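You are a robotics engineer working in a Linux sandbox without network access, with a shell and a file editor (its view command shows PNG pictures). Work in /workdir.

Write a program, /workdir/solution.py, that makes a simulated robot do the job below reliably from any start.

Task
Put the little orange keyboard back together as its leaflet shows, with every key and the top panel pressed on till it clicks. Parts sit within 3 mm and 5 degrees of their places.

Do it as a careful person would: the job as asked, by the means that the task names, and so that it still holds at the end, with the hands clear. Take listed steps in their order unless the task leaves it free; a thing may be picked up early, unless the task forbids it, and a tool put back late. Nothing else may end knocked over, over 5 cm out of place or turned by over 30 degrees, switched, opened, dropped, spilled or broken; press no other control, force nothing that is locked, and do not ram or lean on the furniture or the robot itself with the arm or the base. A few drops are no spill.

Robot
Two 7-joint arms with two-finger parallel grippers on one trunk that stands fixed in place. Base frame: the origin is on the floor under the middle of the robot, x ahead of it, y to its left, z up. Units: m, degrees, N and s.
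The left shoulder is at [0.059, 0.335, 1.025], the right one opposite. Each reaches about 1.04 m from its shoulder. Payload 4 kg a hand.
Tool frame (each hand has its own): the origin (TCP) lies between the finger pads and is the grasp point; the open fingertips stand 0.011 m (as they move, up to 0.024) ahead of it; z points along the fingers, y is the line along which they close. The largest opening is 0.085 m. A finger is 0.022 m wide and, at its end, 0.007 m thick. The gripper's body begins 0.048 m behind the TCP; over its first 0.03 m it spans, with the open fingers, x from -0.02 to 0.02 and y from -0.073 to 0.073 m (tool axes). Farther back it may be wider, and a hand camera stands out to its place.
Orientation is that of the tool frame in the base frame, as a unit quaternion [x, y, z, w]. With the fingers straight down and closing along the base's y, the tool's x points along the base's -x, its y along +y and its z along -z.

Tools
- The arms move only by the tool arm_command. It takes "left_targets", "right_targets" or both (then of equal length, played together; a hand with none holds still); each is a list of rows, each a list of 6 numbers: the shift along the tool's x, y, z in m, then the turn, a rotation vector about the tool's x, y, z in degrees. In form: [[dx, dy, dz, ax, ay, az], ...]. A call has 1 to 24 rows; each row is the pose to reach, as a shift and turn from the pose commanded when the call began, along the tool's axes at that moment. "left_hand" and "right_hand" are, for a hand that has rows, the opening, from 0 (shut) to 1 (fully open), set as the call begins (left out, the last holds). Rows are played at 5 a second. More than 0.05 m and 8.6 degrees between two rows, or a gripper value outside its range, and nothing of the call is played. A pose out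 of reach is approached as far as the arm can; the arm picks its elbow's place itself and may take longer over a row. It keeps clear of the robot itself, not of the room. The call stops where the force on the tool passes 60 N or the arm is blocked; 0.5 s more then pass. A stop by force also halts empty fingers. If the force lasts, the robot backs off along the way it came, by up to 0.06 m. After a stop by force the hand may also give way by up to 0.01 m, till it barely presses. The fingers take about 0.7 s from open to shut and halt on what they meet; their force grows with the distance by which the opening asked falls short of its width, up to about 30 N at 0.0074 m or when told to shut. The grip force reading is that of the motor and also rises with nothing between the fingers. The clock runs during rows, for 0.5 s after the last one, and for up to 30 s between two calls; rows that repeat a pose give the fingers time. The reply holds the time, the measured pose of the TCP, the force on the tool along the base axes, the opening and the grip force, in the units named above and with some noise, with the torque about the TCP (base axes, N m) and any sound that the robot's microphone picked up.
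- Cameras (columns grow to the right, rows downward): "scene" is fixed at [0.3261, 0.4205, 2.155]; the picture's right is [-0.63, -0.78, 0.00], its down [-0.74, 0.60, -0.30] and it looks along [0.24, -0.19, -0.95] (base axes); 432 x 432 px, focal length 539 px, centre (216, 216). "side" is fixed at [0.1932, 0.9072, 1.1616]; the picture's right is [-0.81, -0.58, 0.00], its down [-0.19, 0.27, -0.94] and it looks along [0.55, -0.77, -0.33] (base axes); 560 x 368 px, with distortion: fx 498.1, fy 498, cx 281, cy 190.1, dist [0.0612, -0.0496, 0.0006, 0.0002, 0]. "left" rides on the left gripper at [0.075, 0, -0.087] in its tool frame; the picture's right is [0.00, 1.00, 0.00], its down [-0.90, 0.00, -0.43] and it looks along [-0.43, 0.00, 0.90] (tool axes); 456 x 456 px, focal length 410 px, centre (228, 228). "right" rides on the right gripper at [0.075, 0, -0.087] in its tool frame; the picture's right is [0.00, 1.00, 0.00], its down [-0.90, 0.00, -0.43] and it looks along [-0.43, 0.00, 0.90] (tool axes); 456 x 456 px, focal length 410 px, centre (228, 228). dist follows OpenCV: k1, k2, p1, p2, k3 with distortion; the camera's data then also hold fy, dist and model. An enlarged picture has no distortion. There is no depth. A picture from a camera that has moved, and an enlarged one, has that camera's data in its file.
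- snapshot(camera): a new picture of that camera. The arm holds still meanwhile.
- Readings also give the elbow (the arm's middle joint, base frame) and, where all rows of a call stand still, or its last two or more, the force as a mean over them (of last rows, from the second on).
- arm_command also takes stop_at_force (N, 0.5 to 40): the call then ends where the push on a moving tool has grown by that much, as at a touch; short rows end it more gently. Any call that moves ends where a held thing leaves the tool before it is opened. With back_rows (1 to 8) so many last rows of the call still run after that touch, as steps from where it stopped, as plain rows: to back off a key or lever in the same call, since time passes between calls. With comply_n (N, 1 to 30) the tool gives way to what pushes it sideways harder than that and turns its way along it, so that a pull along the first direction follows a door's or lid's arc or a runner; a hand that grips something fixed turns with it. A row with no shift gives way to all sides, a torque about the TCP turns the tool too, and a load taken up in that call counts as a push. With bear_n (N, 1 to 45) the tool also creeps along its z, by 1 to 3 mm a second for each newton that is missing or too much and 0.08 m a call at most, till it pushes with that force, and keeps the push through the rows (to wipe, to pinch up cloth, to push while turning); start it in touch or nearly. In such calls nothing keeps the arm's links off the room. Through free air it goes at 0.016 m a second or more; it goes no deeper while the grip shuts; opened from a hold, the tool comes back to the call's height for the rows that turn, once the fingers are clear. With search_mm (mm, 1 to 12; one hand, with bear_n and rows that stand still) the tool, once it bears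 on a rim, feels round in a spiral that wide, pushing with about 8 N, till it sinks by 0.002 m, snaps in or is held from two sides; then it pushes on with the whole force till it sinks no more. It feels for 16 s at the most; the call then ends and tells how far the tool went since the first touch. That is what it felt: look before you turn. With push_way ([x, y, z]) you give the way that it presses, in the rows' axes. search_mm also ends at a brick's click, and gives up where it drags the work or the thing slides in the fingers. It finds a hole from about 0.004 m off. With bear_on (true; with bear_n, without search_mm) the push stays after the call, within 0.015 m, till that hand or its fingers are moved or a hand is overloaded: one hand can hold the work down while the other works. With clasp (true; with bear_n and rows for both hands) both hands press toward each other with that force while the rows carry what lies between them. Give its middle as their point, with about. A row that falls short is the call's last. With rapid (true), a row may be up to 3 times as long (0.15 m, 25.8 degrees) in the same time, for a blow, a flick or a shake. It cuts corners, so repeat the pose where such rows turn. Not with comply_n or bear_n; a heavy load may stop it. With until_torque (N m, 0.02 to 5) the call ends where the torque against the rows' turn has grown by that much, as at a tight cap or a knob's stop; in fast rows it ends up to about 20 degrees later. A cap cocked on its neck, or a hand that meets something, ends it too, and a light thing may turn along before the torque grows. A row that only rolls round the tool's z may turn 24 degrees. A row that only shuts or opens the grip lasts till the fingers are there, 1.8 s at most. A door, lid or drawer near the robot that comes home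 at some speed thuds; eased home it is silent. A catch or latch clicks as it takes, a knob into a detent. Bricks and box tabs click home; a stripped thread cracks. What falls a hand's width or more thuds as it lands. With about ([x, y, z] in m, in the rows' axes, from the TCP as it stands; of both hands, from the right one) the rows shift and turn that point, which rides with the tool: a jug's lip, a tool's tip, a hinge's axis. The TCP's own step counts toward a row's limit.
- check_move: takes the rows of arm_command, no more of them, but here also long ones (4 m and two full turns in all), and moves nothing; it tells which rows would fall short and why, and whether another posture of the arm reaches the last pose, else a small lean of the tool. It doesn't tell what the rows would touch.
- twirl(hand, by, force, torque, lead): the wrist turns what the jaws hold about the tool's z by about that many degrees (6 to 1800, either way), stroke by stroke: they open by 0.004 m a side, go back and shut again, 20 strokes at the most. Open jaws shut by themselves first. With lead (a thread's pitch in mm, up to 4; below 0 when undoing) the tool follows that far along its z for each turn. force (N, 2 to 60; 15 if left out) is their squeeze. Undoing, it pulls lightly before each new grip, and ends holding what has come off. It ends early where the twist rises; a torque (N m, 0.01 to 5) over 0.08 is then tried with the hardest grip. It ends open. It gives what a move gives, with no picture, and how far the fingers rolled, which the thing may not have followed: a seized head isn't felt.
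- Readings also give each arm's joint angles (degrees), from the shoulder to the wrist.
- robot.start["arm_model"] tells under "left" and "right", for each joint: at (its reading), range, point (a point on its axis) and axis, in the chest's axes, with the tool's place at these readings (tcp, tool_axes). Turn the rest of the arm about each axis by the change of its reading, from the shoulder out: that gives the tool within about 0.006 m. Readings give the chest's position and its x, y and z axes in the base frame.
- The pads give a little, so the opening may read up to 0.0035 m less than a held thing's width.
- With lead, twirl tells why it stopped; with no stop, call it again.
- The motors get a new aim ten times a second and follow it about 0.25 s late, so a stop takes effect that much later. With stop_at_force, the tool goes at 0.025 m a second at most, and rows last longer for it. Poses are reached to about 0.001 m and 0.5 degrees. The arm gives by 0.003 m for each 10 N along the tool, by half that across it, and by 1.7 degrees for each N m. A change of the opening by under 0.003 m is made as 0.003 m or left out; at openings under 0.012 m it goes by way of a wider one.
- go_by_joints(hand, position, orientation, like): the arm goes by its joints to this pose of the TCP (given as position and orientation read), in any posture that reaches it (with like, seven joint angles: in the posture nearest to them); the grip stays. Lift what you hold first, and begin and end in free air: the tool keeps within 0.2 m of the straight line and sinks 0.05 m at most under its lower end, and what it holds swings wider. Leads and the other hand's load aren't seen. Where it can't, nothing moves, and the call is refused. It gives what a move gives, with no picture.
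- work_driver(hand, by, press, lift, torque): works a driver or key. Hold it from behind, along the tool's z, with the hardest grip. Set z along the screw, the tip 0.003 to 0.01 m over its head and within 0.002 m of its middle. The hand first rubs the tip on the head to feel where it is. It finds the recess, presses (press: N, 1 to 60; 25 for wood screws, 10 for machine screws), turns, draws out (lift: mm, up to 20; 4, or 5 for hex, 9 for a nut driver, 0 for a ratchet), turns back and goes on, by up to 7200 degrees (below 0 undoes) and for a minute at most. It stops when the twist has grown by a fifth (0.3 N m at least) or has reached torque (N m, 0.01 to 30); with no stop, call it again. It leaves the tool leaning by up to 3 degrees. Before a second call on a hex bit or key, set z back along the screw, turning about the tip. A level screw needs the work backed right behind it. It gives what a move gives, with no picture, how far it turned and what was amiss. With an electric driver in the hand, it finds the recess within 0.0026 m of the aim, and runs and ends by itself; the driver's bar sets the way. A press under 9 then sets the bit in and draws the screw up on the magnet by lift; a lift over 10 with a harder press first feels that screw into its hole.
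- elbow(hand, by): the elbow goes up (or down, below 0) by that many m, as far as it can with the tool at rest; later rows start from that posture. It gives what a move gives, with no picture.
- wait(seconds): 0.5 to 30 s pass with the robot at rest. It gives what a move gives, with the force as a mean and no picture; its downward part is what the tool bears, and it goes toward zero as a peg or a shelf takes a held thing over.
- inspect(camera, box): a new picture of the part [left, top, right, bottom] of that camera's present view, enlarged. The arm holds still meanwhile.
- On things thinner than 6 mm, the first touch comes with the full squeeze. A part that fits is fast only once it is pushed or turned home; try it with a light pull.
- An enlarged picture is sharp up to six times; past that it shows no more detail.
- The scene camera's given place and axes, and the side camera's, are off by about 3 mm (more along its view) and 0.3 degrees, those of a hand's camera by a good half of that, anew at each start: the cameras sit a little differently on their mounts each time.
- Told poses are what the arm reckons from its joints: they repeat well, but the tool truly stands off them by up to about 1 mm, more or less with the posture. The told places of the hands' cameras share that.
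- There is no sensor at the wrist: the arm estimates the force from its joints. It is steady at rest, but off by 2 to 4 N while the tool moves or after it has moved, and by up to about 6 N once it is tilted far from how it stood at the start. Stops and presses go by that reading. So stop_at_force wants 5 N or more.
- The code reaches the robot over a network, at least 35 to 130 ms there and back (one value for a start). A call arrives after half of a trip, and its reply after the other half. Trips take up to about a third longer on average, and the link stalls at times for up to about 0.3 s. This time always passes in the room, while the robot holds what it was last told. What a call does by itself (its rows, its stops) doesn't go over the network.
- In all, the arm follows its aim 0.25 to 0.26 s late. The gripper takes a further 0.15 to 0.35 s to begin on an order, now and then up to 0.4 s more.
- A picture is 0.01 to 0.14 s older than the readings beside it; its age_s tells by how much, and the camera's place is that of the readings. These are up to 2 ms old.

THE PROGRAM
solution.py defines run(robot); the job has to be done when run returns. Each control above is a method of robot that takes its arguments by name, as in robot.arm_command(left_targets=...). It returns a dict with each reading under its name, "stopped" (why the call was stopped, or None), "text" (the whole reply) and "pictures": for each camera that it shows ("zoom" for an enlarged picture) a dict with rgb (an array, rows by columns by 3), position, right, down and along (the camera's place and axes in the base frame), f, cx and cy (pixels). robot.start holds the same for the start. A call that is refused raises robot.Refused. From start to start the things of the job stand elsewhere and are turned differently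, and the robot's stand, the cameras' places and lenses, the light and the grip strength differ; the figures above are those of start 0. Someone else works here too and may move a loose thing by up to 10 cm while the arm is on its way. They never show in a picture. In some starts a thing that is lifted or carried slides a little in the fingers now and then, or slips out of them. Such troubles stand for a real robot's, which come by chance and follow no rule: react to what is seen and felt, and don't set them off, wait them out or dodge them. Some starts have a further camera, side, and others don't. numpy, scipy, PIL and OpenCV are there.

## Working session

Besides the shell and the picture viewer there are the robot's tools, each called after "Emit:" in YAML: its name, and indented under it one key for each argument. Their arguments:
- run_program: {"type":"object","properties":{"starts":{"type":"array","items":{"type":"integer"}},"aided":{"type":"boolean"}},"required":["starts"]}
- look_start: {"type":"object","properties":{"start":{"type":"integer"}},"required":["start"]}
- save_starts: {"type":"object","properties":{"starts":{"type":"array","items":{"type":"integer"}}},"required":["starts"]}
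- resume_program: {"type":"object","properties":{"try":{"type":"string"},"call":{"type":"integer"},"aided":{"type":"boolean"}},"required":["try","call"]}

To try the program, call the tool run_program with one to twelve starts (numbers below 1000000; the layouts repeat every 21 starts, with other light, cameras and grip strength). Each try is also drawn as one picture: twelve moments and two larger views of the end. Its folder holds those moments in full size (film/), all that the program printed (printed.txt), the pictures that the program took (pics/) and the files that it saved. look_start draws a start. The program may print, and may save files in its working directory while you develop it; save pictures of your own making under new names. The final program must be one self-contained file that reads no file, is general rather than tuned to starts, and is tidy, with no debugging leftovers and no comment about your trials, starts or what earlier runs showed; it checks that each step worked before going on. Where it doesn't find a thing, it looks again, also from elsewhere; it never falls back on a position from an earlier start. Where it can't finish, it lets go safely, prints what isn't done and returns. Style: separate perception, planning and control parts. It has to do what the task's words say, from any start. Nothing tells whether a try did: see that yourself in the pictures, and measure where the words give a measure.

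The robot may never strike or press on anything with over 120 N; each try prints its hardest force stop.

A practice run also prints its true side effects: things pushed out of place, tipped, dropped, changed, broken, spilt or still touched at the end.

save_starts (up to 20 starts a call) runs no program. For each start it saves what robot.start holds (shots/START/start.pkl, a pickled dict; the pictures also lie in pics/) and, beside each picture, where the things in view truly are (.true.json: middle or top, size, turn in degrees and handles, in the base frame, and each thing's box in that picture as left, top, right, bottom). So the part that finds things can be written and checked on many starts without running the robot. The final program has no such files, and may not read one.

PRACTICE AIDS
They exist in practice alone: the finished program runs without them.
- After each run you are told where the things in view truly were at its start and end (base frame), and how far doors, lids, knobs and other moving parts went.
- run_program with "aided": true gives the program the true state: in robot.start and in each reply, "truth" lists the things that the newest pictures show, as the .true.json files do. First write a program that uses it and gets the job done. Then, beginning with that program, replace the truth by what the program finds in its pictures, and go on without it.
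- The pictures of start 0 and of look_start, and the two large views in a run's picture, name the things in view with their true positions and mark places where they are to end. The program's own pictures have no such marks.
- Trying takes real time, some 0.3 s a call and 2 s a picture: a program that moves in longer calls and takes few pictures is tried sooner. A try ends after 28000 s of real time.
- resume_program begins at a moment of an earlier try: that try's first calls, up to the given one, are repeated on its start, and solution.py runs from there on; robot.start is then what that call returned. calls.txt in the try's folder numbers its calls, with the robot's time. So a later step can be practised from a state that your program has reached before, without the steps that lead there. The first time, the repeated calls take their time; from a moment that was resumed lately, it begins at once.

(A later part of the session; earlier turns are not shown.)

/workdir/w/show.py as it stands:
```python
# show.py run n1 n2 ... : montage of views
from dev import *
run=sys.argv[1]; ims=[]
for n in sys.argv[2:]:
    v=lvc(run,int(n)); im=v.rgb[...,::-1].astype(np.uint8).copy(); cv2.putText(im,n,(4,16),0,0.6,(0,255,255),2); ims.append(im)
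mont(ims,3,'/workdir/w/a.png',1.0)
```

```bash
cd /workdir; cat src/60_job.py
```

```text
# ======================================================================================
# The job
# ======================================================================================

SURVEY_HEIGHT = 0.45
SURVEY_SPOTS = [(0.74, 0.08), (0.74, 0.28), (0.74, 0.48), (0.74, -0.12), (0.74, -0.32),
                (0.60, -0.32), (0.60, -0.12), (0.60, 0.08), (0.60, 0.28), (0.60, 0.48),
                (0.80, 0.56), (0.83, 0.38), (0.80, 0.18), (0.80, -0.2), (0.82, -0.42)]
TRIES = 8


class Job:
    def __init__(self, robot):
        self.arms = {hand: Arm(robot, hand) for hand in SHOULDERS}
        self.chains = {hand: arm.chain for hand, arm in self.arms.items()}
        self.arm = None         # the arm at work; the other is parked
        self.bench = Bench()
        self.held = None
        self.at_place = False   # whether the next part has been let go at its place
        self.to_do = [(kind, place) for kind, places in LEAFLET for place in places]
        self.fastened = []      # the keys and the panel, once they are home
        self.silent = []        # the kinds of those that made no click

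    @property
    def travel_level(self):
        return (self.bench.table_z or max(USUAL_TABLE_HEIGHTS)) + 0.11

    @property
    def hands(self):
        """Both hands, the one at work first."""
        return sorted(self.arms, key=lambda hand: self.arms[hand] is not self.arm)

    @property
    def clicks(self):
        """The clicks that were heard since the last part was done, less the pops of parts that came loose."""
        return sum(arm.snaps - arm.pops for arm in self.arms.values())

    def use(self, hand):
        if self.arm not in (None, self.arms[hand]):
            self.arm.park(self.travel_level)
        self.arm = self.arms[hand]
        return self.arm

    # ---- looking ----

    def look_down(self, x, y, height=SURVEY_HEIGHT, hands=SHOULDERS):
        """A picture from above a spot, or from as near to it as an arm gets."""
        z = (self.bench.table_z or USUAL_TABLE_HEIGHTS[0]) + height
        hands = sorted(hands, key=lambda hand: abs(SHOULDERS[hand][1] - y) - 0.3 * (self.arm is self.arms[hand]))
        for back, hand in itertools.product(np.arange(0, 0.3, 0.03), hands):
            tool = camera_at(x - back, y, z, tilt=CAMERA_DOWN + np.degrees(np.arctan(back / height)) / 2)
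            if within_reach(hand, [tool]):
                self.use(hand).travel(tool, self.travel_level, WIDEST)
                return self.arm.look()
        raise Trouble("no arm can look at the spot")

    def missing(self):
        """The kinds of which fewer things are known than the job still needs."""
        needed = ["case"] + [kind for kind, _ in self.to_do[self.at_place:]]
        return [kind for kind in needed if len(self.bench.all_of(kind)) < needed.count(kind)]

    def survey(self, spots, enough):
        for x, y in spots:
            view = self.look_down(x, y)
            if self.bench.table_z is None:
                self.bench.measure_height(view)
            if self.bench.table_z is not None:
                self.bench.take_in(view)
            log('survey', view.n, x, y, self.missing())  #DBG
            if enough():
                return

    def look_round(self, kind, spot, likely=()):
        """Look from three sides for a part that may lie anyhow near a spot; likely are poses that it may have."""
        self.require("case")
        x, y = spot[0], np.clip(spot[1], -0.45, 0.6)
        hand = self.arm.hand if y * self.arm.chain.side > -0.08 else "left" if y > 0 else "right"
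        views = [self.look_down(x - back, y + aside, 0.3, [hand])
                 for back, aside in ((0, 0), (0.03, 0.07), (0.03, -0.07))]
        self.bench.sort_out(views, [(kind, likely)] * (kind in self.missing()))
        log('round', [view.n for view in views], kind, spot * 1000, self.missing(), [(t.kind, t.pose[:3, 3] * 1000, np.array([yaw_of(t.pose), pitch_of(t.pose), roll_of(t.pose)])) for t in self.bench.things if isinstance(t, Stray)])  #DBG

    def search(self, kind, near):
        """Look for a thing that isn't where it was, from there outward: first as things lie on a table, then anyhow."""
        spots = sorted(np.array(SURVEY_SPOTS), key=lambda spot: np.linalg.norm(spot - near[:2]))
        spots.insert(0, near[:2] - (0.03, 0))
        self.survey(spots, lambda: kind not in self.missing())
        for spot in spots * (kind != "case"):
            if kind in self.missing():
                self.look_round(kind, spot)

    def recover(self, kind, pose):
        """Find a part that has left the fingers at about this pose, and whatever it has knocked."""
        self.look_round(kind, pose[:3, 3], [pose])
        for kind in dict.fromkeys(self.missing()):
            self.search(kind, pose[:3, 3])

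    def require(self, kind):
        """Make sure that a thing of this kind is known."""
        if not self.bench.all_of(kind):
            self.search(kind, WORK_MIDDLE)
        if not self.bench.all_of(kind):
            raise Lost(f"no {kind} is to be seen")

    def look_again(self, thing):
        """A picture from where the hand is. If the thing isn't where it was, search for it and start over."""
        view = self.arm.look()
        seen = self.bench.see_again(view, thing)
        log('   again', view.n, thing.kind, seen and (seen.kind, mmdeg(inverse(thing.pose) @ seen.pose), round(seen.support, 2)))  #DBG
        self.bench.replace(thing, seen)
        if seen is None and isinstance(thing, Stray):
            self.recover(thing.kind, thing.pose)
        elif seen is None:
            self.search(thing.kind, thing.pose[:3, 3])
        if seen is None or seen.shape is not thing.shape or apart(seen.pose, thing.pose)[1] > 10:
            raise Trouble(f"the {thing.kind} doesn't lie as it did")
        return seen

    def lose_case(self):
        self.bench.replace(self.bench.case)
        raise Trouble("the case isn't where it was")

    def feel_table(self, hand):
        """The height at which a hand touches the bare table; None if it has no room to."""
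        self.require("case")
        found = bare_spot(self.bench, hand)
        if found is None:
            return None
        arm, (spot, tool) = self.use(hand), found
        arm.travel(raised(tool, 0.03), self.travel_level, 0)
        touched, height = arm.touch_down(0.05), arm.tip[2]
        arm.nudge(0.03 * UP, 2)
        log('table', arm.hand, height * 1000, self.bench.table_z * 1000, arm.tip)  #DBG
        self.bench.take_in(self.look_down(*spot[:2], 0.36))
        bare = self.bench.ground.room(spot, self.bench.things) >= 0.01
        if not touched or not bare or abs(height - self.bench.table_z) > 0.014:
            raise Trouble("the fingers didn't touch the bare table")
        return height

    def match_heights(self):
        """Feel the table with each hand, so that both arms and the pictures agree on its height."""
        felt = {hand: self.persist(self.feel_table, hand) for hand in self.hands}
        felt = {hand: height for hand, height in felt.items() if height is not None}
        if felt:
            self.bench.set_height(np.mean(list(felt.values())))
        for hand, height in felt.items():
            self.arms[hand].too_high = height - self.bench.table_z

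    # ---- taking and carrying ----

    def take(self, pick):
        arm, grip, thing = self.use(pick.hand), pick.grip, pick.thing
        log('take', thing.kind, thing.pose[:3, 3] * 1000, yaw_of(thing.pose), pick.hand, 'cost', grip.cost, 'skew', grip.skew, grip.axes[:3, 3] * 1000, 'room', pick.room * 1000)  #DBG
        pose = self.bench.rest_pose(thing)
        arm.travel(pick.tool(pose, HOVER), self.travel_level, grip.opening, [pick.tool(pose), *pick.onward])
        thing = self.look_again(thing)
        pose = self.bench.rest_pose(thing)
        tool = pick.tool(pose)
        arm.reach(pick.tool(pose, 0.03))
        around = (arm.move(*pick.way_in(pose), stop_at_force=8)
                  and (arm.miss(tool) < MM or arm.move(tool, stop_at_force=8)))
        if around and not isinstance(thing, Stray):
            view = arm.look()
            seen = fit_pose([view], thing.shape, pose, per_axis(3, 3, 1, 0.4, 0.4, 1), per_axis(3, 3, 0, 0, 0, 1))
            log('   between', view.n, mmdeg(inverse(tool) @ arm.pose), mmdeg(inverse(pose) @ seen.pose), seen.support)  #DBG
            around = seen.support > 0.65
        if not around:
            self.bench.failed_grips.append(tool)
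            arm.reach(pick.tool(pose, HOVER))
            self.look_again(thing)
            raise Trouble(f"the {thing.kind} didn't come between the fingers")
        for _ in range(abs(grip.skew) // 15):     # swing it into line bit by bit
            arm.set_opening(grip.width)
            arm.set_opening(grip.opening)
            if arm.miss(tool) > 2.5 * MM:       # the fingers have ridden up on it
                arm.reach(raised(tool, 0.015))
                arm.move(tool, stop_at_force=8)
        self.bench.replace(thing)
        self.grip(thing.shape, grip, pose @ pick.about)

    def grip(self, shape, grip, pose):
        """Shut the fingers on a part that rests between them at about this pose."""
        self.arm.set_opening(0)
        self.held = Held(self.arm.look(), shape, grip, pose, self.bench.things)
        felt = max(grip.width - 2.5 * MM, MM) < self.arm.opening < grip.width + 2.5 * MM
        if not felt or self.held.support < 0.6 and shape in SHAPES.values():
            self.bench.failed_grips.append(self.arm.pose)
            self.let_go(grip.opening)
            self.recover(shape.kind, pose)
            raise Trouble(f"the grip on the {shape.kind} failed")

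    def let_go(self, opening):
        self.arm.set_opening(opening)
        self.held = None
        self.arm.move(raised(self.arm.pose, 0.03))

    def move_held(self, *poses, **options):
        """Move the held part through these poses, and make sure that it is still held."""
        arm, held, start = self.arm, self.held, self.arm.pose
        arrived = arm.move(*(pose @ inverse(held.in_hand) for pose in poses), **options)
        if arm.opening < max(held.grip.width - 3 * MM, MM):
            self.held, last = None, blend(arm.pose, start, 0.05 / max(apart(arm.pose, start)[0], 0.05)) @ held.in_hand
            log('   !! slip', held.shape.kind, last[:3, 3] * 1000, 'from', held.origin[:3, 3] * 1000)  #DBG
            self.recover(held.shape.kind, last)
            raise Trouble(f"the {held.shape.kind} left the fingers")
        return arrived

    def carry(self, goal):
        """Lift the held part and bring it over the goal."""
        poses = self.arm.pose @ self.held.in_hand, goal
        level = self.bench.table_z + CARRY + max(pose[2, 3] - self.held.shape.lowest(pose) for pose in poses)
        start, end = (raised(pose, max(level - pose[2, 3], 0.02 * (pose is not goal))) for pose in poses)
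        self.move_held(start, stride=0.02)
        if not self.move_held(*way_over(start, end), stride=0.03):
            raise Trouble(f"the {self.arm.hand} arm was stopped on its way")

    def set_down(self, pose):
        """Bring the held part to a pose on the table."""
        self.carry(pose)
        self.move_held(raised(pose, 0.015))
        for height in (0.006, 0, -0.5 * MM):
            self.move_held(raised(pose, height), stop_at_force=6)

    def lay_down(self, pose):
        held = self.held
        self.set_down(pose)
        self.let_go(held.grip.opening)
        self.recover(held.shape.kind, pose)

    def put_back(self):
        """Lay the held part down where it has lain or, if that wasn't flat on the table, on a free spot."""
        held, pose = self.held, None
        thing = Thing(held.shape, held.origin)
        if not self.bench.lies_on_table(thing):
            layout = Layout(self.bench, thing, roll_of(inverse(held.grip.axes)), None)
            pose = layout.best(self.arm.hand, self.arm.pose, inverse(held.in_hand), held.grip.opening, any_will_do=True)
        self.lay_down(held.origin if pose is None else pose)

    # ---- making a part lie handy ----

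    def slide(self, thing, is_good, cell):
        """Slide a thing over the table to a pose that is good. Tells whether there was a way to do so."""
        plan = plan_drag(self.bench, thing, is_good, cell)
        if plan is None:
            return False
        hand, tool, legs = plan
        log('drag', thing.kind, hand, np.array(legs) * 1000)  #DBG
        arm, pose = self.use(hand), self.bench.rest_pose(thing)
        _, opening, force = drag_hold(thing, pose)
        arm.travel(raised(tool, 0.13), self.travel_level, opening, [tool, shift(*sum(legs)) @ tool])
        thing = self.look_again(thing)
        tool = self.bench.rest_pose(thing) @ inverse(pose) @ tool
        thing.pose = shift(*arm.drag(tool, legs, force) if force else arm.rake(tool, *legs)) @ thing.pose
        arm.lift_off()
        if thing.shape.is_key:
            self.recover(thing.kind, thing.pose)
        else:
            self.bench.take_in(self.look_down(*thing.pose[:2, 3], 0.36))
        return True

    def relay(self, pick):
        """Take a part and lay it down at the pick's goal. Tells whether there was such a pick."""
        if pick:
            log('   !! moving', pick.thing.kind, pick.goal[:3, 3] * 1000, yaw_of(pick.goal), roll_of(pick.goal))  #DBG
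            self.take(pick)
            self.lay_down(pick.goal)
        return pick is not None

    def move_part(self, part, anyhow=False):
        """Lay a part somewhere else. Tells whether there was a way to do so."""
        place = next(place for kind, place in self.to_do if kind == part.kind)
        return self.relay(plan_move(self.bench, part, place, self.chains, anyhow))

    def turn_key_over(self, key, place):
        """Stand a toppled key on its tail, take it anew a quarter turn on and lay it down, if there is a way to."""
        pose = self.bench.rest_pose(key)
        plan = plan_righting(self.bench, key, pose, place, self.chains) if nearest_roll(pose) else None
        if plan is None:
            return False
        pick, second, laid = plan
        log('   !! righting', key.kind, pick.goal[:3, 3] * 1000, laid[:3, 3] * 1000, yaw_of(laid), roll_of(laid))  #DBG
        self.take(pick)
        arm, shape, standing = self.arm, key.shape, pick.goal
        self.set_down(standing)
        log('   stood', mmdeg(inverse(standing) @ arm.pose @ self.held.in_hand), arm.force)  #DBG
        if not close(arm.pose @ self.held.in_hand, standing, 4 * MM, 3):
            raise Trouble(f"the {key.kind} can't be stood on its tail")
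        arm.set_opening(0.06)
        self.held = None
        arm.reach(standing @ second.tool)
        view = arm.look()
        seen = fit_pose([view], shape, standing, per_axis(1, 5, 5, 6, 1, 1), per_axis(2, 8, 8, 8, 0, 0))
        log('   standing', view.n, mmdeg(inverse(standing) @ seen.pose), seen.support)  #DBG
        if seen.support < 0.6:
            arm.reach(raised(arm.pose, HOVER))
            self.recover(key.kind, standing)
            raise Trouble(f"the {key.kind} didn't stay on its tail")
        arm.reach(seen.pose @ second.tool)
        self.grip(shape, second, seen.pose)
        self.lay_down(laid)
        return True

    def make_room(self, thing):
        """Move away something that lies close by a thing. Tells whether there was a way to do so."""
        points = apply(thing.pose, thing.shape.points)
        for other in sorted(self.bench.all_but(thing), key=lambda other: clearance(points, [other])):
            if clearance(points, [other]) > 0.015:
                break
            if self.move_part(other) if other.shape.is_key else self.bench.lies_on_table(thing) and self.slide(
                    other, lambda pose: clearance(points, [Thing(other.shape, pose)]) > 0.018, 8 * MM):
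                return True
        return False

    def make_handy(self, thing, place):
        """Do something about a part that can't be taken to its place as it lies, if anything can be done."""
        if thing.shape.is_key:
            moved = self.turn_key_over(thing, place) or self.move_part(thing)
        elif nearest_roll(thing.pose):
            moved = self.relay(plan_flip(self.bench, thing, place)) or self.move_part(thing)
        else:
            moved = self.slide(thing, lambda pose: lies_handy(self.bench, thing, pose, place), 0.02)
        return (moved or self.make_room(thing) or thing.kind != "panel" and self.move_part(thing, anyhow=True)
                or thing.shape.is_key and self.slide(thing, lambda pose: can_be_moved(self.bench, thing, pose), 7 * MM))

    def bring_case_within_reach(self, kind, place, either_hand):
        """See to it that a hand can set a part of this kind on its place.

        Unless either hand will do, that should be one on the part's side.
        """
        def is_good(case, spare=0.005):
            return any(can_place(hand, grip, case @ place @ way, kind, spare)
                       for hand in hands for grip in grips(kind) for way in ways_round(kind))

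        near = [hand for hand in SHOULDERS if either_hand
                or any(abs(thing.pose[1, 3] - SHOULDERS[hand][1]) < 0.42 for thing in self.bench.all_of(kind))]
        for hands in (near, near, SHOULDERS, SHOULDERS):
            self.require("case")
            if is_good(self.bench.case.pose, 0):
                return
            self.slide(self.bench.case, is_good, 8 * MM)
        raise Trouble(f"the {kind}'s place is out of reach")

    def choose(self, kind, place):
        """Plan the taking of a part of this kind; one that lies on other things goes first."""
        either_hand = kind == "panel"       # sliding the panel to the other hand saves moving the case
        for _ in range(5):
            self.require(kind)
            self.bring_case_within_reach(kind, place, either_hand)
            goal, things = self.bench.case.pose @ place, self.bench.all_of(kind)
            things = [thing for thing in things if not self.bench.lies_on_table(thing)] or things
            picks = filter(None, [plan_pick(self.bench, thing, place) for thing in things])
            best = max(picks, default=None,
                       key=lambda pick: pick.merit - 15 * np.linalg.norm((pick.thing.pose - goal)[:2, 3]))
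            if best and best.room > (0.5 * ROOM if SHAPES[kind].is_key else ROOM):
                return best
            if not any(self.make_handy(thing, place) for thing in things):
                if not either_hand:
                    break
                either_hand = False
        if best is None or best.room < -ROOM:
            for thing in things:
                self.look_round(kind, thing.pose[:3, 3])
            raise Trouble(f"no {kind} can be taken")
        return best

    # ---- setting it on its pegs ----

    def sight(self, place, slack=1, back_covered=False):
        """Measure the held part and the case in one picture. Gives the part's pose."""
        view = self.arm.look()
        part = self.held.see(view)
        if part is None:
            raise Trouble(f"the {self.held.shape.kind} isn't to be seen in the fingers")
        if not self.bench.see_case(view, place, [(part.shape, part.pose)], slack, back_covered):
            self.lose_case()
        log('   rel', mmdeg(inverse(self.bench.case.pose @ place) @ part.pose))  #DBG
        return part.pose

    def set_on_pegs(self, place):
        """Lower the held part from station to station, going on only while it is in line, and let it go."""
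        shape, steps = self.held.shape, stations(self.held.shape.kind)
        self.carry(self.bench.case.pose @ place @ steps[0])
        self.sight(place, 8)
        step, waited = int(shape.kind == "board"), 0
        for _ in range(20):
            if not can_set(self.bench, self.arm.hand, self.held, place):
                raise Trouble(f"the {shape.kind} has slid too far in the fingers")
            self.move_held(self.bench.case.pose @ place @ steps[step], stop_at_force=8)
            pose = self.sight(place, back_covered=shape.kind == "panel" and step > 0)
            aside, above = misfit(shape, pose, self.bench.case.pose @ place @ steps[step])
            if step > 1 and (above > 4.5 * MM or aside > 2 * MM):
                log('   !! caught', shape.kind, step, aside * 1000, above * 1000)  #DBG
                step, waited = 1, 0
            elif step == len(steps) - 1:
                if shape.kind == "black key":       # the fingers' links have to open above its neighbours
                    self.arm.nudge(2 * MM * UP)
                self.let_go(self.held.grip.width + 4 * MM)
                self.at_place = True
                return
            elif aside < (3 if step == 0 else 0.9 + 0.2 * waited) * MM:
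                step, waited = step + 1, 0
            else:
                waited += 1
        raise Trouble(f"the {shape.kind} doesn't go onto its pegs")

    # ---- pressing it home ----

    def take_again(self, shape, place, why):
        self.at_place = False
        self.recover(shape.kind, self.bench.case.pose @ place)
        raise Trouble(f"the {shape.kind} {why}")

    def inspect(self, shape, place):
        """Make sure from above that the part lies at its place."""
        self.require("case")
        view = self.look_down(*(self.bench.case.pose @ place)[:2, 3], 0.26)
        if not self.bench.see_case(view, place, [(shape, self.bench.case.pose @ place)], 8):
            self.lose_case()
        seen, goal = self.bench.see_at_place(view, shape, place), self.bench.case.pose @ place
        if self.clicks < 1 and (seen.support < 0.65 or misfit(shape, seen.pose, goal)[0] > 2.5 * MM):
            self.take_again(shape, place, "isn't at its place")

    def press(self, place, spot):
        """Press on a spot of a part, unless it stands too high to be on its pegs. Tells whether it pressed."""
        touch = plan_touch(self.bench.rest_pose(self.bench.case) @ place @ spot, 0, self.hands)
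        if touch is None:
            raise Trouble("the case is out of reach")
        arm, tool = self.use(touch[0]), touch[1]
        arm.travel(raised(tool, 0.014), self.travel_level - 0.02, 0)
        at_rest, clicks = arm.force, self.clicks
        touched = arm.touch_down(0.022)
        on_pegs = touched and arm.pose[2, 3] - tool[2, 3] < 5.5 * MM
        log('   touch', touched, (arm.pose - tool)[:3, 3] * 1000)  #DBG
        if on_pegs and self.clicks <= clicks:
            arm.press(at_rest)
        log('   pressed', clicks, self.clicks, (arm.pose - tool)[:3, 3] * 1000)  #DBG
        arm.lift_off()
        return on_pegs

    def press_loose_ones(self, place, clicks):
        """If a part was heard to come loose, press those around a place till there are so many clicks."""
        for kind, other in sorted(self.fastened, key=lambda part: apart(part[1], place)[0])[:4]:
            if self.clicks < clicks and any(arm.pops for arm in self.arms.values()):
                log('   !! press again', kind)  #DBG
                self.press(other, press_spots(kind)[0])

    def press_home(self, shape, place):
        self.press_loose_ones(place, 0)
        for spot in press_spots(shape.kind) * 2:
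            if self.clicks < 1 and not self.press(place, spot):
                self.take_again(shape, place, "doesn't sit on its pegs")
            self.press_loose_ones(place, 1)

    def fit_part(self, kind, place):
        shape = SHAPES[kind]
        if self.held:
            self.put_back()
        self.require("case")
        for thing in self.bench.all_of(kind):
            if not self.at_place and lies_at_place(self.bench, thing, place):
                self.bench.replace(thing)
                self.at_place = True
        if not self.at_place:
            pick = self.choose(kind, place)
            self.take(pick)
            self.set_on_pegs(pick.goal)
        self.inspect(shape, place)
        if kind != "board":
            if self.clicks < 1:
                self.press_home(shape, place)
                self.inspect(shape, place)
            self.silent += [kind] * (self.clicks < 1)
            self.fastened.append((kind, place))
        self.bench.seat(shape, place)
        self.at_place = False
        for arm in self.arms.values():
            arm.snaps = arm.pops = 0

    # ---- all of it ----

    def persist(self, step, *arguments):
        """Take a step, and take it again if it runs into trouble."""
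        for attempt in range(1, TRIES + 1):
            try:
                return step(*arguments)
            except Trouble as trouble:
                log('TROUBLE', trouble)  #DBG
                if attempt == TRIES:
                    raise

    def assemble(self):
        for arm in self.arms.values():
            self.persist(arm.park, self.travel_level)
        self.persist(self.survey, SURVEY_SPOTS, lambda: not self.missing())
        self.match_heights()
        while self.to_do:
            self.persist(self.fit_part, *self.to_do[0])
            self.to_do.pop(0)

    def clear_hands(self):
        if self.held:
            self.persist(lambda: self.held and self.put_back())
        if self.arm:
            self.persist(self.arm.park, self.travel_level)
```

```bash
cd /workdir; cat src/35_bench.py; tail -40 src/40_plan.py; cat src/90_run.py
```

```text
class Ground:
    """A map of where the table has shown nothing but its bare top and the things of the job."""

    CELL = 4 * MM
    ORIGIN = WORK_MIDDLE - (0.4, 0.8)

    def __init__(self):
        self.open = np.zeros((200, 400), bool)

    def add(self, view, table_z, things):
        mask = colour_masks(view, table_z)["bare"]
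        for thing in things:
            mask |= silhouette(view, thing.shape, thing.pose, 5)
        cells = self.ORIGIN + np.moveaxis(np.indices(self.open.shape), 0, -1) * self.CELL
        pixels = view.project(np.dstack([cells, np.full(self.open.shape, table_z)]))
        self.open |= view.shows(pixels) & (sample(mask.astype(np.float32), pixels) > 0.5)

    def room(self, points, things=()):
        """How far each point is from whatever isn't bare table; of the job's things, only the given ones count."""
        free = cv2.morphologyEx(self.open.astype(np.uint8), cv2.MORPH_CLOSE, np.ones((3, 3), np.uint8))
        for thing in things:
            corners = (thing.shape.corners(thing.pose)[:, :2] - self.ORIGIN)[:, ::-1] / self.CELL
            cv2.fillConvexPoly(free, cv2.convexHull(corners.round().astype(np.int32)), 0)
        distance = (cv2.distanceTransform(free, cv2.DIST_L2, 5) - 1) * self.CELL
        cells = ((points[..., :2] - self.ORIGIN) / self.CELL).round().astype(int).clip(0, np.array(free.shape) - 1)
        return distance[cells[..., 0], cells[..., 1]]


class Bench:
    """What is known of the table and of the things on it."""

    def __init__(self):
        self.table_z = None
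        self.things = []
        self.assembly = SHAPES["case"]      # the case with the parts that are home
        self.ground = Ground()
        self.failed_grips = []              # tool poses at which a part could not be taken

    def all_of(self, kind):
        return [thing for thing in self.things if thing.kind == kind]

    def all_but(self, thing):
        return [other for other in self.things if other is not thing]

    @property
    def case(self):
        return next(iter(self.all_of("case")), None)

    def family(self, kind):
        """The shapes that a thing of this kind can be mistaken for, with its own."""
        if kind == "case":
            return [self.assembly]
        return [SHAPES[name] for name in (WHITE_KEYS if kind in WHITE_KEYS else [kind])]

    def replace(self, old, new=None):
        self.things = self.all_but(old) + [new] * (new is not None)

    def seat(self, shape, place):
        self.assembly = self.assembly.joined(shape.moved(place))
        self.replace(self.case, Thing(self.assembly, self.case.pose))

    def measure_height(self, view):
        """Take the table's height from the size of the case in a view, if it shows there."""
        for z in USUAL_TABLE_HEIGHTS:
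            for case in detect(view, z, [self.family("case")]):
                self.table_z = fit_pose([view], case.shape, case.pose, per_axis(10, 10, 30, 0.25, 0.25, 5)).pose[2, 3]
                return

    def set_height(self, table_z):
        for thing in self.things:
            thing.pose = raised(self.rest_pose(thing), table_z - self.table_z)
        self.table_z = table_z

    def lies_on_table(self, thing):
        """Whether a thing lies on the table itself, on any of its long faces."""
        roll = roll_of(thing.pose)
        play = 6 if thing.shape.is_key else 15 if abs(roll) > 135 else 1.5
        return (thing.shape.lowest(thing.pose) - self.table_z < 6 * MM and abs(pitch_of(thing.pose)) < 5
                and abs(roll - 90 * round(roll / 90)) < play)

    def rest_pose(self, thing):
        """The pose of a thing; if it lies on the table, squared up and at the height that the table was felt."""
        if not self.lies_on_table(thing):
            return thing.pose
        pitch, roll = pitch_of(thing.pose), 90 * round(roll_of(thing.pose) / 90)
        middle = (thing.shape.low + thing.shape.high) / 2
        pose = flat(*apply(thing.pose, middle), yaw_of(thing.pose)) @ turn("y", pitch * (abs(pitch) > 1.8))
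        pose = pose @ turn("x", roll) @ shift(*-middle)
        return raised(pose, self.table_z - thing.shape.lowest(pose))

    def see_again(self, view, thing):
        """The thing as the view shows it near its last place, or None."""
        pose, spans = self.rest_pose(thing), per_axis(8, 8, 3, 0, 0, 3)
        if isinstance(thing, Stray):
            seen = fit_pose([view], thing.shape, pose, per_axis(2, 2, 1, 1.5, 0.7, 1), per_axis(3, 3, 0, 0, 0, 1),
                            bodies(self.all_but(thing)), level_axes(thing.shape, pose))
            if seen.share_in_view < 0.35:
                return thing
            return Stray(thing.shape, seen.pose, seen.support) if seen.support > 0.6 else None
        if thing.kind == "case":
            seen = fit_pose([view], thing.shape, pose, ON_TABLE, spans)
        else:
            seen = identify(view, self.family(thing.kind), pose, spans, trust=0.04)
        return seen if seen.support > (0.9 if thing.shape.colour == "white" else 0.68) else None

    def take_in(self, view):
        """Bring all that the view shows up to date."""
        for thing in list(self.things):
            if view.shows(view.project(apply(thing.pose, thing.shape.points))).mean() > 0.9:
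                self.replace(thing, self.see_again(view, thing))
        families = [self.family(kind) for kind in ("case", "panel", "C key", "board", "black key")]
        for new in detect(view, self.table_z, families, self.things):
            for old in list(self.things):
                if new.covers(old.pose[:3, 3]) or old.kind == new.kind in ("case", "panel", "board", "end key"):
                    self.replace(old)
            if new.kind == "end key" and abs(yaw_of(new.pose)) > 90:
                new.pose = new.pose @ turn("z", 180)
            self.things.append(new)
        self.ground.add(view, self.table_z, self.things)

    def see_case(self, view, place, others, slack, back_covered=False):
        """Measure the case around one of its places; slack is how far off it may be, in mm.

        With its back covered, the view doesn't tell where it stands along its x, so that is left as it was.
        """
        spread = per_axis(0.01 if back_covered else slack, slack, min(slack, 2), 0.3, 0.3, slack / 4)
        spans = per_axis(slack, slack, 0, 0, 0, slack / 4) if slack > 1 else None
        seen = fit_pose([view], self.assembly, self.case.pose, spread, spans, others, shift(*place[:3, 3]))
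        log('   case', view.n, mmdeg(inverse(self.case.pose) @ seen.pose), seen.support)  #DBG
        if seen.support > 0.6:
            self.replace(self.case, seen)
        return seen.support > 0.6

    def sort_out(self, views, wanted):
        """Go over a spot where a part has come down, in views from several sides.

        wanted lists the kinds that are to be found there, each with poses that it is likely to have.
        """
        wanted = list(wanted)
        for thing in list(self.things):
            seen = fit_pose(views, thing.shape, self.rest_pose(thing),
                            per_axis(5, 5, 2, 0.4, 0.4, 3), per_axis(6, 6, 0, 0, 0, 4),
                            bodies(self.all_but(thing)), level_axes(thing.shape, thing.pose))
            if seen.share_in_view > 0.6 and seen.support > {"orange": 0.6, "white": 0.85}.get(thing.shape.colour, 0.75):
                thing.pose = seen.pose
            elif seen.share_in_view > 0.6 and thing.kind != "case":
                log('   doubtful', thing.kind, thing.pose[:3, 3] * 1000, seen.support)  #DBG
                self.replace(thing)
                wanted.append((thing.kind, [thing.pose]))
        while wanted:
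            found = [find_stray(views, SHAPES[kind].all_round, self.table_z, self.things, likely)
                     for kind, likely in wanted]
            if not any(found):
                break
            best = max(filter(None, found), key=lambda stray: stray.evidence)
            kind, likely = wanted.pop(found.index(best))
            if kind == "end key" and best.pose[2, 2] > -0.5 and best.pose[:3, 0] @ [*likely, np.eye(4)][0][:3, 0] < 0:
                best.pose = best.pose @ turn("z", 180)      # its ends look alike but from below
            self.things.append(best)
        for thing in list(self.things):
            self.replace(thing, self.classified(thing))

    def classified(self, thing):
        """The thing as an ordinary one if it lies upright and apart on the table, or else as a stray."""
        if thing.kind == "case":
            return thing
        shape = SHAPES[thing.kind]
        if (self.lies_on_table(thing) and abs(roll_of(thing.pose)) < 45 and abs(pitch_of(thing.pose)) < 1.8
                and clearance(apply(thing.pose, shape.points), self.all_but(thing)) > 4 * MM):
            return Thing(shape, thing.pose, thing.support)
        return Stray(shape.all_round, thing.pose, thing.support)

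    def see_at_place(self, view, shape, place):
        """A part as it sits at or just over its place."""
        goal = self.case.pose @ place
        seen = fit_pose([view], shape, goal @ shift(z=2 * MM), per_axis(2, 2, 2, 1, 3, 2), per_axis(4, 3, 2, 0, 0, 0),
                        [(self.assembly, self.case.pose)])
        log('   at place', view.n, mmdeg(inverse(goal) @ seen.pose), seen.support)  #DBG
        return seen


class Held:
    """A part between the fingers, where it sits there and where it came from."""

    # The ways in which it may have slid along the pads: a pitch to start from, the spread and the spans.
    SLIDES = [(0, per_axis(1, 0.5, 0.2, 0.1, 5, 0.4), per_axis(1, 0, 0, 0, 5, 0)),
              (0, per_axis(3, 0.5, 3, 0.1, 0.1, 0.4), per_axis(5, 0, 4, 0, 0, 0))]
    SLIDES += [(pitch, per_axis(8, 1, 3, 0.5, 5, 0.7), per_axis(10, 1, 4, 0, 3, 0)) for pitch in (0, -6, 6, -14, 14)]

    def __init__(self, view, shape, grip, pose, others=()):
        """The view is taken with the fingers just shut and the part still at rest, at about this pose."""
        self.shape, self.grip = SHAPES[shape.kind], grip
        guess = view.tool @ inverse(grip.tool)
        guess = raised(guess, pose[2, 3] - guess[2, 3])
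        seen = fit_pose([view], shape, guess, per_axis(4, 3, 0.4, 0.3, 0.2, 1), per_axis(5, 3, 0, 0, 0, 1),
                        bodies(others), grip.axes)
        self.support, self.origin = seen.support, seen.pose if seen.support > 0.6 else guess
        self.in_hand = inverse(view.tool) @ self.origin
        log('   gripped', view.n, mmdeg(grip.tool @ self.in_hand), seen.support)  #DBG

    def see(self, view):
        """The part as the view shows it, or None. It counts as slid only if that fits the view clearly better."""
        guess, axes = view.tool @ self.in_hand, self.grip.axes
        seen = fit_pose([view], self.shape, guess, per_axis(0.3, 0.5, 0.05, 0.05, 0.03, 0.3), axes=axes)
        to_beat = seen.support + 0.07
        for pitch, spread, spans in self.SLIDES:
            if seen.support > 0.9:
                break
            pitched = guess @ axes @ turn("y", pitch) @ inverse(axes)
            slid = fit_pose([view], self.shape, pitched, spread, spans, axes=axes)
            if slid.support > to_beat:
                seen, to_beat = slid, slid.support + 0.04
        log('   held', view.n, mmdeg(inverse(guess @ axes) @ seen.pose @ axes), seen.support)  #DBG
        if np.abs(mmdeg(inverse(guess @ axes) @ seen.pose @ axes)).max() > 1.3: log('   !! slid', view.n, self.shape.kind, mmdeg(inverse(guess @ axes) @ seen.pose @ axes), seen.support)  #DBG
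        if seen.support < 0.55:
            return None
        self.in_hand = inverse(view.tool) @ seen.pose
        return seen
    A key may lie anyhow and anywhere; other things have to lie upright on the table.
    """
    def clear_way(legs):
        corners = np.cumsum([np.zeros(3), *legs], axis=0)
        ends = [shift(*corner) @ axes for corner in corners] + [axes @ shift(x=0.02)] * (force == 0)
        touch = plan_touch(axes, opening, hands, ends)
        steps = [shift(*point) for point in along_lines(zip(corners, corners[1:]))]
        if touch and sweep_clearance(bench, thing, [step @ pose for step in steps]) > on_the_way:
            fingers = np.vstack([apply(step @ touch[1], hand_points(opening)) for step in steps[::2]])
            return (*touch, legs) if clearance(fingers, bench.all_but(thing)) > 0 else None
        return None

    pose = bench.rest_pose(thing)
    if not thing.shape.is_key and (nearest_roll(pose) or not bench.lies_on_table(thing)):
        return None
    axes, opening, force = drag_hold(thing, pose)
    axes = axes @ turn("z", 180 * (abs(yaw_of(axes)) > 90))
    hands = sorted(SHOULDERS, key=lambda hand: np.linalg.norm(SHOULDERS[hand] - axes[:3, 3]))
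    at_the_end = -1.3 * MM if thing.shape.is_key else 2 * ROOM
    on_the_way = min(at_the_end, sweep_clearance(bench, thing, [pose]) - MM)
    for ways in drag_ways(axes, cell, hooked=force == 0):
        end = shift(*sum(ways[0])) @ pose
        if sweep_clearance(bench, thing, [end]) > at_the_end:
            way = next(filter(None, map(clear_way, ways)), None)
            if way and is_good(end):
                return way
    return None


def bare_spot(bench, hand):
    """A spot of the table that is well clear of everything, and the tool pose that touches it; or None."""
    middle = (bench.case.pose[:3, 3] + SHOULDERS[hand] * (0, 1, 0) + bench.case.pose[:3, 3] * (1, 0, 1)) / 2
    spots = table_spots(bench)
    spots = spots[bench.ground.room(spots, bench.things) > 0.025]
    for spot in sorted(spots, key=lambda spot: np.linalg.norm(spot - middle)):
        tool = tool_at(spot, 0, 40, 0)
        fingers = apply(raised(tool, -0.005), hand_points(0.0))
        if within_reach(hand, [tool]) and clearance(fingers, bench.things) > 0.015:
            return spot, tool
    return None


def run(robot):
    job = Job(robot)
    try:
        job.assemble()
    except (Trouble, Lost) as trouble:
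        print(f"Not finished: {trouble}. Still to be put on: {', '.join(kind for kind, _ in job.to_do)}.")
    for kind in job.silent:
        print(f"No click was heard when a {kind} was pressed on.")
    try:
        job.clear_hands()
    except (Trouble, Lost) as trouble:
        print(f"The hands may not be clear: {trouble}.")
```

```bash
cd /workdir; cat src/50_control.py; cd w; rm -f a.png; python3 show.py 051_start53 3 6 7 8
```

```text
# ======================================================================================
# Control
# ======================================================================================

class Trouble(Exception):
    """A step did not work out, and may be tried again."""


class Lost(Exception):
    """A thing is nowhere to be seen."""


UP = np.array([0.0, 0.0, 1.0])


class Arm:
    """One arm with its gripper and its camera."""

    def __init__(self, robot, hand):
        self.robot, self.hand, self.chain = robot, hand, Chain(robot.start, hand)
        self.mount = None       # where the camera truly sits on the hand
        self.too_high = 0.0     # by how much the arm's readings of its height are off
        self.snaps = 0          # how many parts were heard to snap on since this was cleared
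        self.pops = 0           # and to come off again
        self.read(robot.start)
        if hand in robot.start["pictures"]:
            self.view(robot.start["pictures"][hand])

    def read(self, reply):
        self.told_pose = shift(*reply[self.hand + "_position"])
        self.told_pose[:3, :3] = Rotation.from_quat(reply[self.hand + "_orientation"]).as_matrix()
        self.opening = reply[self.hand + "_gripper_width"]
        self.force = np.array(reply[self.hand + "_ft_force"])
        self.joints = np.array(reply[self.hand + "_joint angles"])
        heard = str(reply.get("heard"))
        self.snaps += heard.count("snap") + heard.count("click")
        self.pops += heard.count("pop")

    @property
    def pose(self):
        return raised(self.told_pose, -self.too_high)

    @property
    def tip(self):
        """The middle of the fingertips' lowest edge."""
        return apply(self.pose, (-PAD_HALF, 0, fingertip(self.opening)))

    def call(self, control, **arguments):
        """Run one of the robot's controls. Tells whether it ran to its end."""
        try:
            reply = control(**arguments)
        except self.robot.Refused as refusal:
            log('      refused', str(refusal)[:200])  #DBG
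            return False
        self.read(reply)
        if reply.get('heard') or reply["stopped"] or 'short' in reply['text']: log('      !', reply['time'], reply.get('heard'), str(reply["stopped"])[:70], [l[:150] for l in reply['text'].splitlines() if 'short' in l])  #DBG
        return not reply["stopped"]

    def play(self, steps, opening=None, **options):
        """Send rows to the arm; steps are poses relative to the tool."""
        rows = [untwist(step) for step in steps]
        options[self.hand + "_targets"] = [[*map(float, row[:3]), *map(float, np.degrees(row[3:]))] for row in rows]
        if opening is not None:
            options[self.hand + "_hand"] = float(np.clip(opening / WIDEST, 0, 1))
        return self.call(self.robot.arm_command, **options)

    def move(self, *goals, opening=None, stride=0.04, **options):
        """Go through the goals in straight lines, easing in and out. Tells whether nothing stopped it."""
        start, poses = self.pose, []
        for origin, goal in zip((start,) + goals, goals):
            distance, angle = apart(origin, goal)
            count = int(max(distance / stride, angle / 7))
            strides = np.ones(1) if count == 0 else np.r_[0.5, np.ones(count), 0.5, 0.15]
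            poses += [blend(origin, goal, share) for share in strides.cumsum() / strides.sum()]
        for first in range(0, len(poses), 24):
            batch = poses[first:first + 24]
            if not self.play([inverse(start) @ pose for pose in batch], opening, **options):
                return False
            start, opening = batch[-1], None
        return True

    def miss(self, goal):
        """How far the hand is from a goal; a degree counts as a millimetre."""
        distance, angle = apart(self.pose, goal)
        return max(distance, angle * MM)

    def reach(self, *goals, **options):
        """Move through free air, and make sure of having got there."""
        if not self.move(*goals, **options) or self.miss(goals[-1]) > 1.5 * MM and not self.move(goals[-1]):
            raise Trouble(f"the {self.hand} arm was stopped on its way")
        if self.miss(goals[-1]) > 4 * MM:
            raise Trouble(f"the {self.hand} arm fell short")

    def rise_to(self, level):
        if self.pose[2, 3] < level - 0.01:
            self.move(raised(self.pose, level - self.pose[2, 3]))

    def travel(self, goal, level, opening=None, onward=()):
        """Take the empty hand to the goal, with the TCP above a level on the way.

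        Long ways are gone by the joints; so are short ones if the arm needs another posture for the onward poses.
        """
        def above(level):
            return raised(goal, max(level - goal[2, 3], 0))

        distance, angle = apart(self.pose, goal)
        way = [above(level), goal, *onward]
        strain = np.inf if distance > 0.2 or angle > 40 else max(self.chain.strains(self.joints, way))
        if strain > 1:
            least, posture = self.chain.easiest(self.chain.postures(above(level + 0.04)), way)
            log('      posture', self.hand, strain, least, posture)  #DBG
            if least < strain - 0.3:
                way[0] = above(level + 0.04)
                self.rise_to(level + 0.04)
                self.call(self.robot.go_by_joints, hand=self.hand, position=way[0][:3, 3].tolist(),
                          orientation=Rotation.from_matrix(way[0][:3, :3]).as_quat().tolist(), like=posture.tolist())
        self.rise_to(level)
        if self.miss(way[0]) > 0.01 and way[0][2, 3] > goal[2, 3]:
            self.reach(way[0], goal, opening=opening)
        else:
            self.reach(goal, opening=opening)

    def park(self, level):
        self.travel(tool_at((0.47, 0.37 * self.chain.side, 1.0), 0, 0, WIDEST), level)

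    def nudge(self, offset, rows=1, opening=None, **options):
        """Shift the commanded pose along the base axes, also while the tool is pressed against something."""
        local = self.pose[:3, :3].T @ offset
        return self.play([shift(*local * (row + 1) / rows) for row in range(rows)], opening, **options)

    def set_opening(self, opening):
        self.play([np.eye(4)], opening)

    def view(self, picture):
        if self.mount is None and self.opening > 0.9 * WIDEST:
            self.mount = true_mount(picture, self.told_pose, self.opening)
        mount = told_mount(picture, self.told_pose) if self.mount is None else self.mount
        return View(picture, self.pose, mount, self.opening)

    def look(self):
        return self.view(self.robot.snapshot(camera=self.hand)["pictures"][self.hand])

    def touch_down(self, depth):
        """Go straight down by that much at most. Tells whether the fingers came to rest on something."""
        floor = self.pose[2, 3] - depth
        for _ in range(3):
            if self.move(raised(self.pose, floor - self.pose[2, 3]), stop_at_force=6):
                return self.pose[2, 3] > floor + 2.5 * MM
            height = self.pose[2, 3]
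            self.nudge(-1.5 * MM * UP)
            if height - self.pose[2, 3] < 0.9 * MM:
                return True
        return False

    @property
    def pressing_way(self):
        """The way to command so as to press straight down: under load the arm leans away from its shoulder."""
        inward = (SHOULDERS[self.hand] - self.pose[:3, 3]) * (1, 1, 0)
        way = 0.26 * inward / np.linalg.norm(inward) - UP
        return way / np.linalg.norm(way)

    def bear(self, offset, force, rows=1):
        """Shift the tool while it bears down."""
        return self.nudge(offset, rows, bear_n=force, push_way=(self.pose[:3, :3].T @ self.pressing_way).tolist())

    def press(self, at_rest):
        """Press down in rising steps, with no push sideways, till a click is heard."""
        snaps = self.snaps
        for force, rows in ((14, 1), (24, 1), (33, 1), (41, 1), (45, 3), (45, 6), (None, 2), (None, 2)):
            felt = self.force - at_rest
            aside = felt * (1, 1, 0) * 0.2 * MM
            if self.snaps > snaps or felt[2] > 50:
                return
            if not (self.bear(aside, force, rows) if force else self.nudge(aside + 4 * MM * self.pressing_way, rows)):
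                return
            log('     press', force, self.force - at_rest, self.tip * 1000)  #DBG

    def lift_off(self):
        self.nudge(-0.04 * self.pressing_way, 3)

    def drag(self, tool, legs, force):
        """Bear on a thing, which the fingertips touch at this tool pose, and slide it. Gives how far they went."""
        self.reach(raised(tool, 0.02))
        if not self.touch_down(0.03) or self.miss(tool) > 4 * MM:
            return np.zeros(2)
        for goal in self.pose[:3, 3] + np.cumsum(legs, axis=0):
            for _ in range(3):
                rest = (goal - self.pose[:3, 3]) * (1, 1, 0)
                if self.bear(rest, force, min(int(np.linalg.norm(rest) / 0.012) + 2, 24)):
                    break
            log('     drag', self.force, self.tip * 1000)  #DBG
        return (self.pose - tool)[:2, 3]

    def rake(self, tool, leg):
        """Hook the fingers over an edge, which they touch at this tool pose, and draw it. Gives how far it went."""
        hooked = tool @ shift(z=0.014)
        behind = shift(*-0.007 * leg / np.linalg.norm(leg)) @ hooked
        self.reach(raised(behind, 0.025))
        if not self.move(behind, stop_at_force=7):
            return np.zeros(2)
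        self.move(shift(*leg) @ hooked, stop_at_force=25)
        log('     rake', self.force, self.tip * 1000, (self.pose - hooked)[:3, 3] * 1000)  #DBG
        return (self.pose - hooked)[:2, 3]
```

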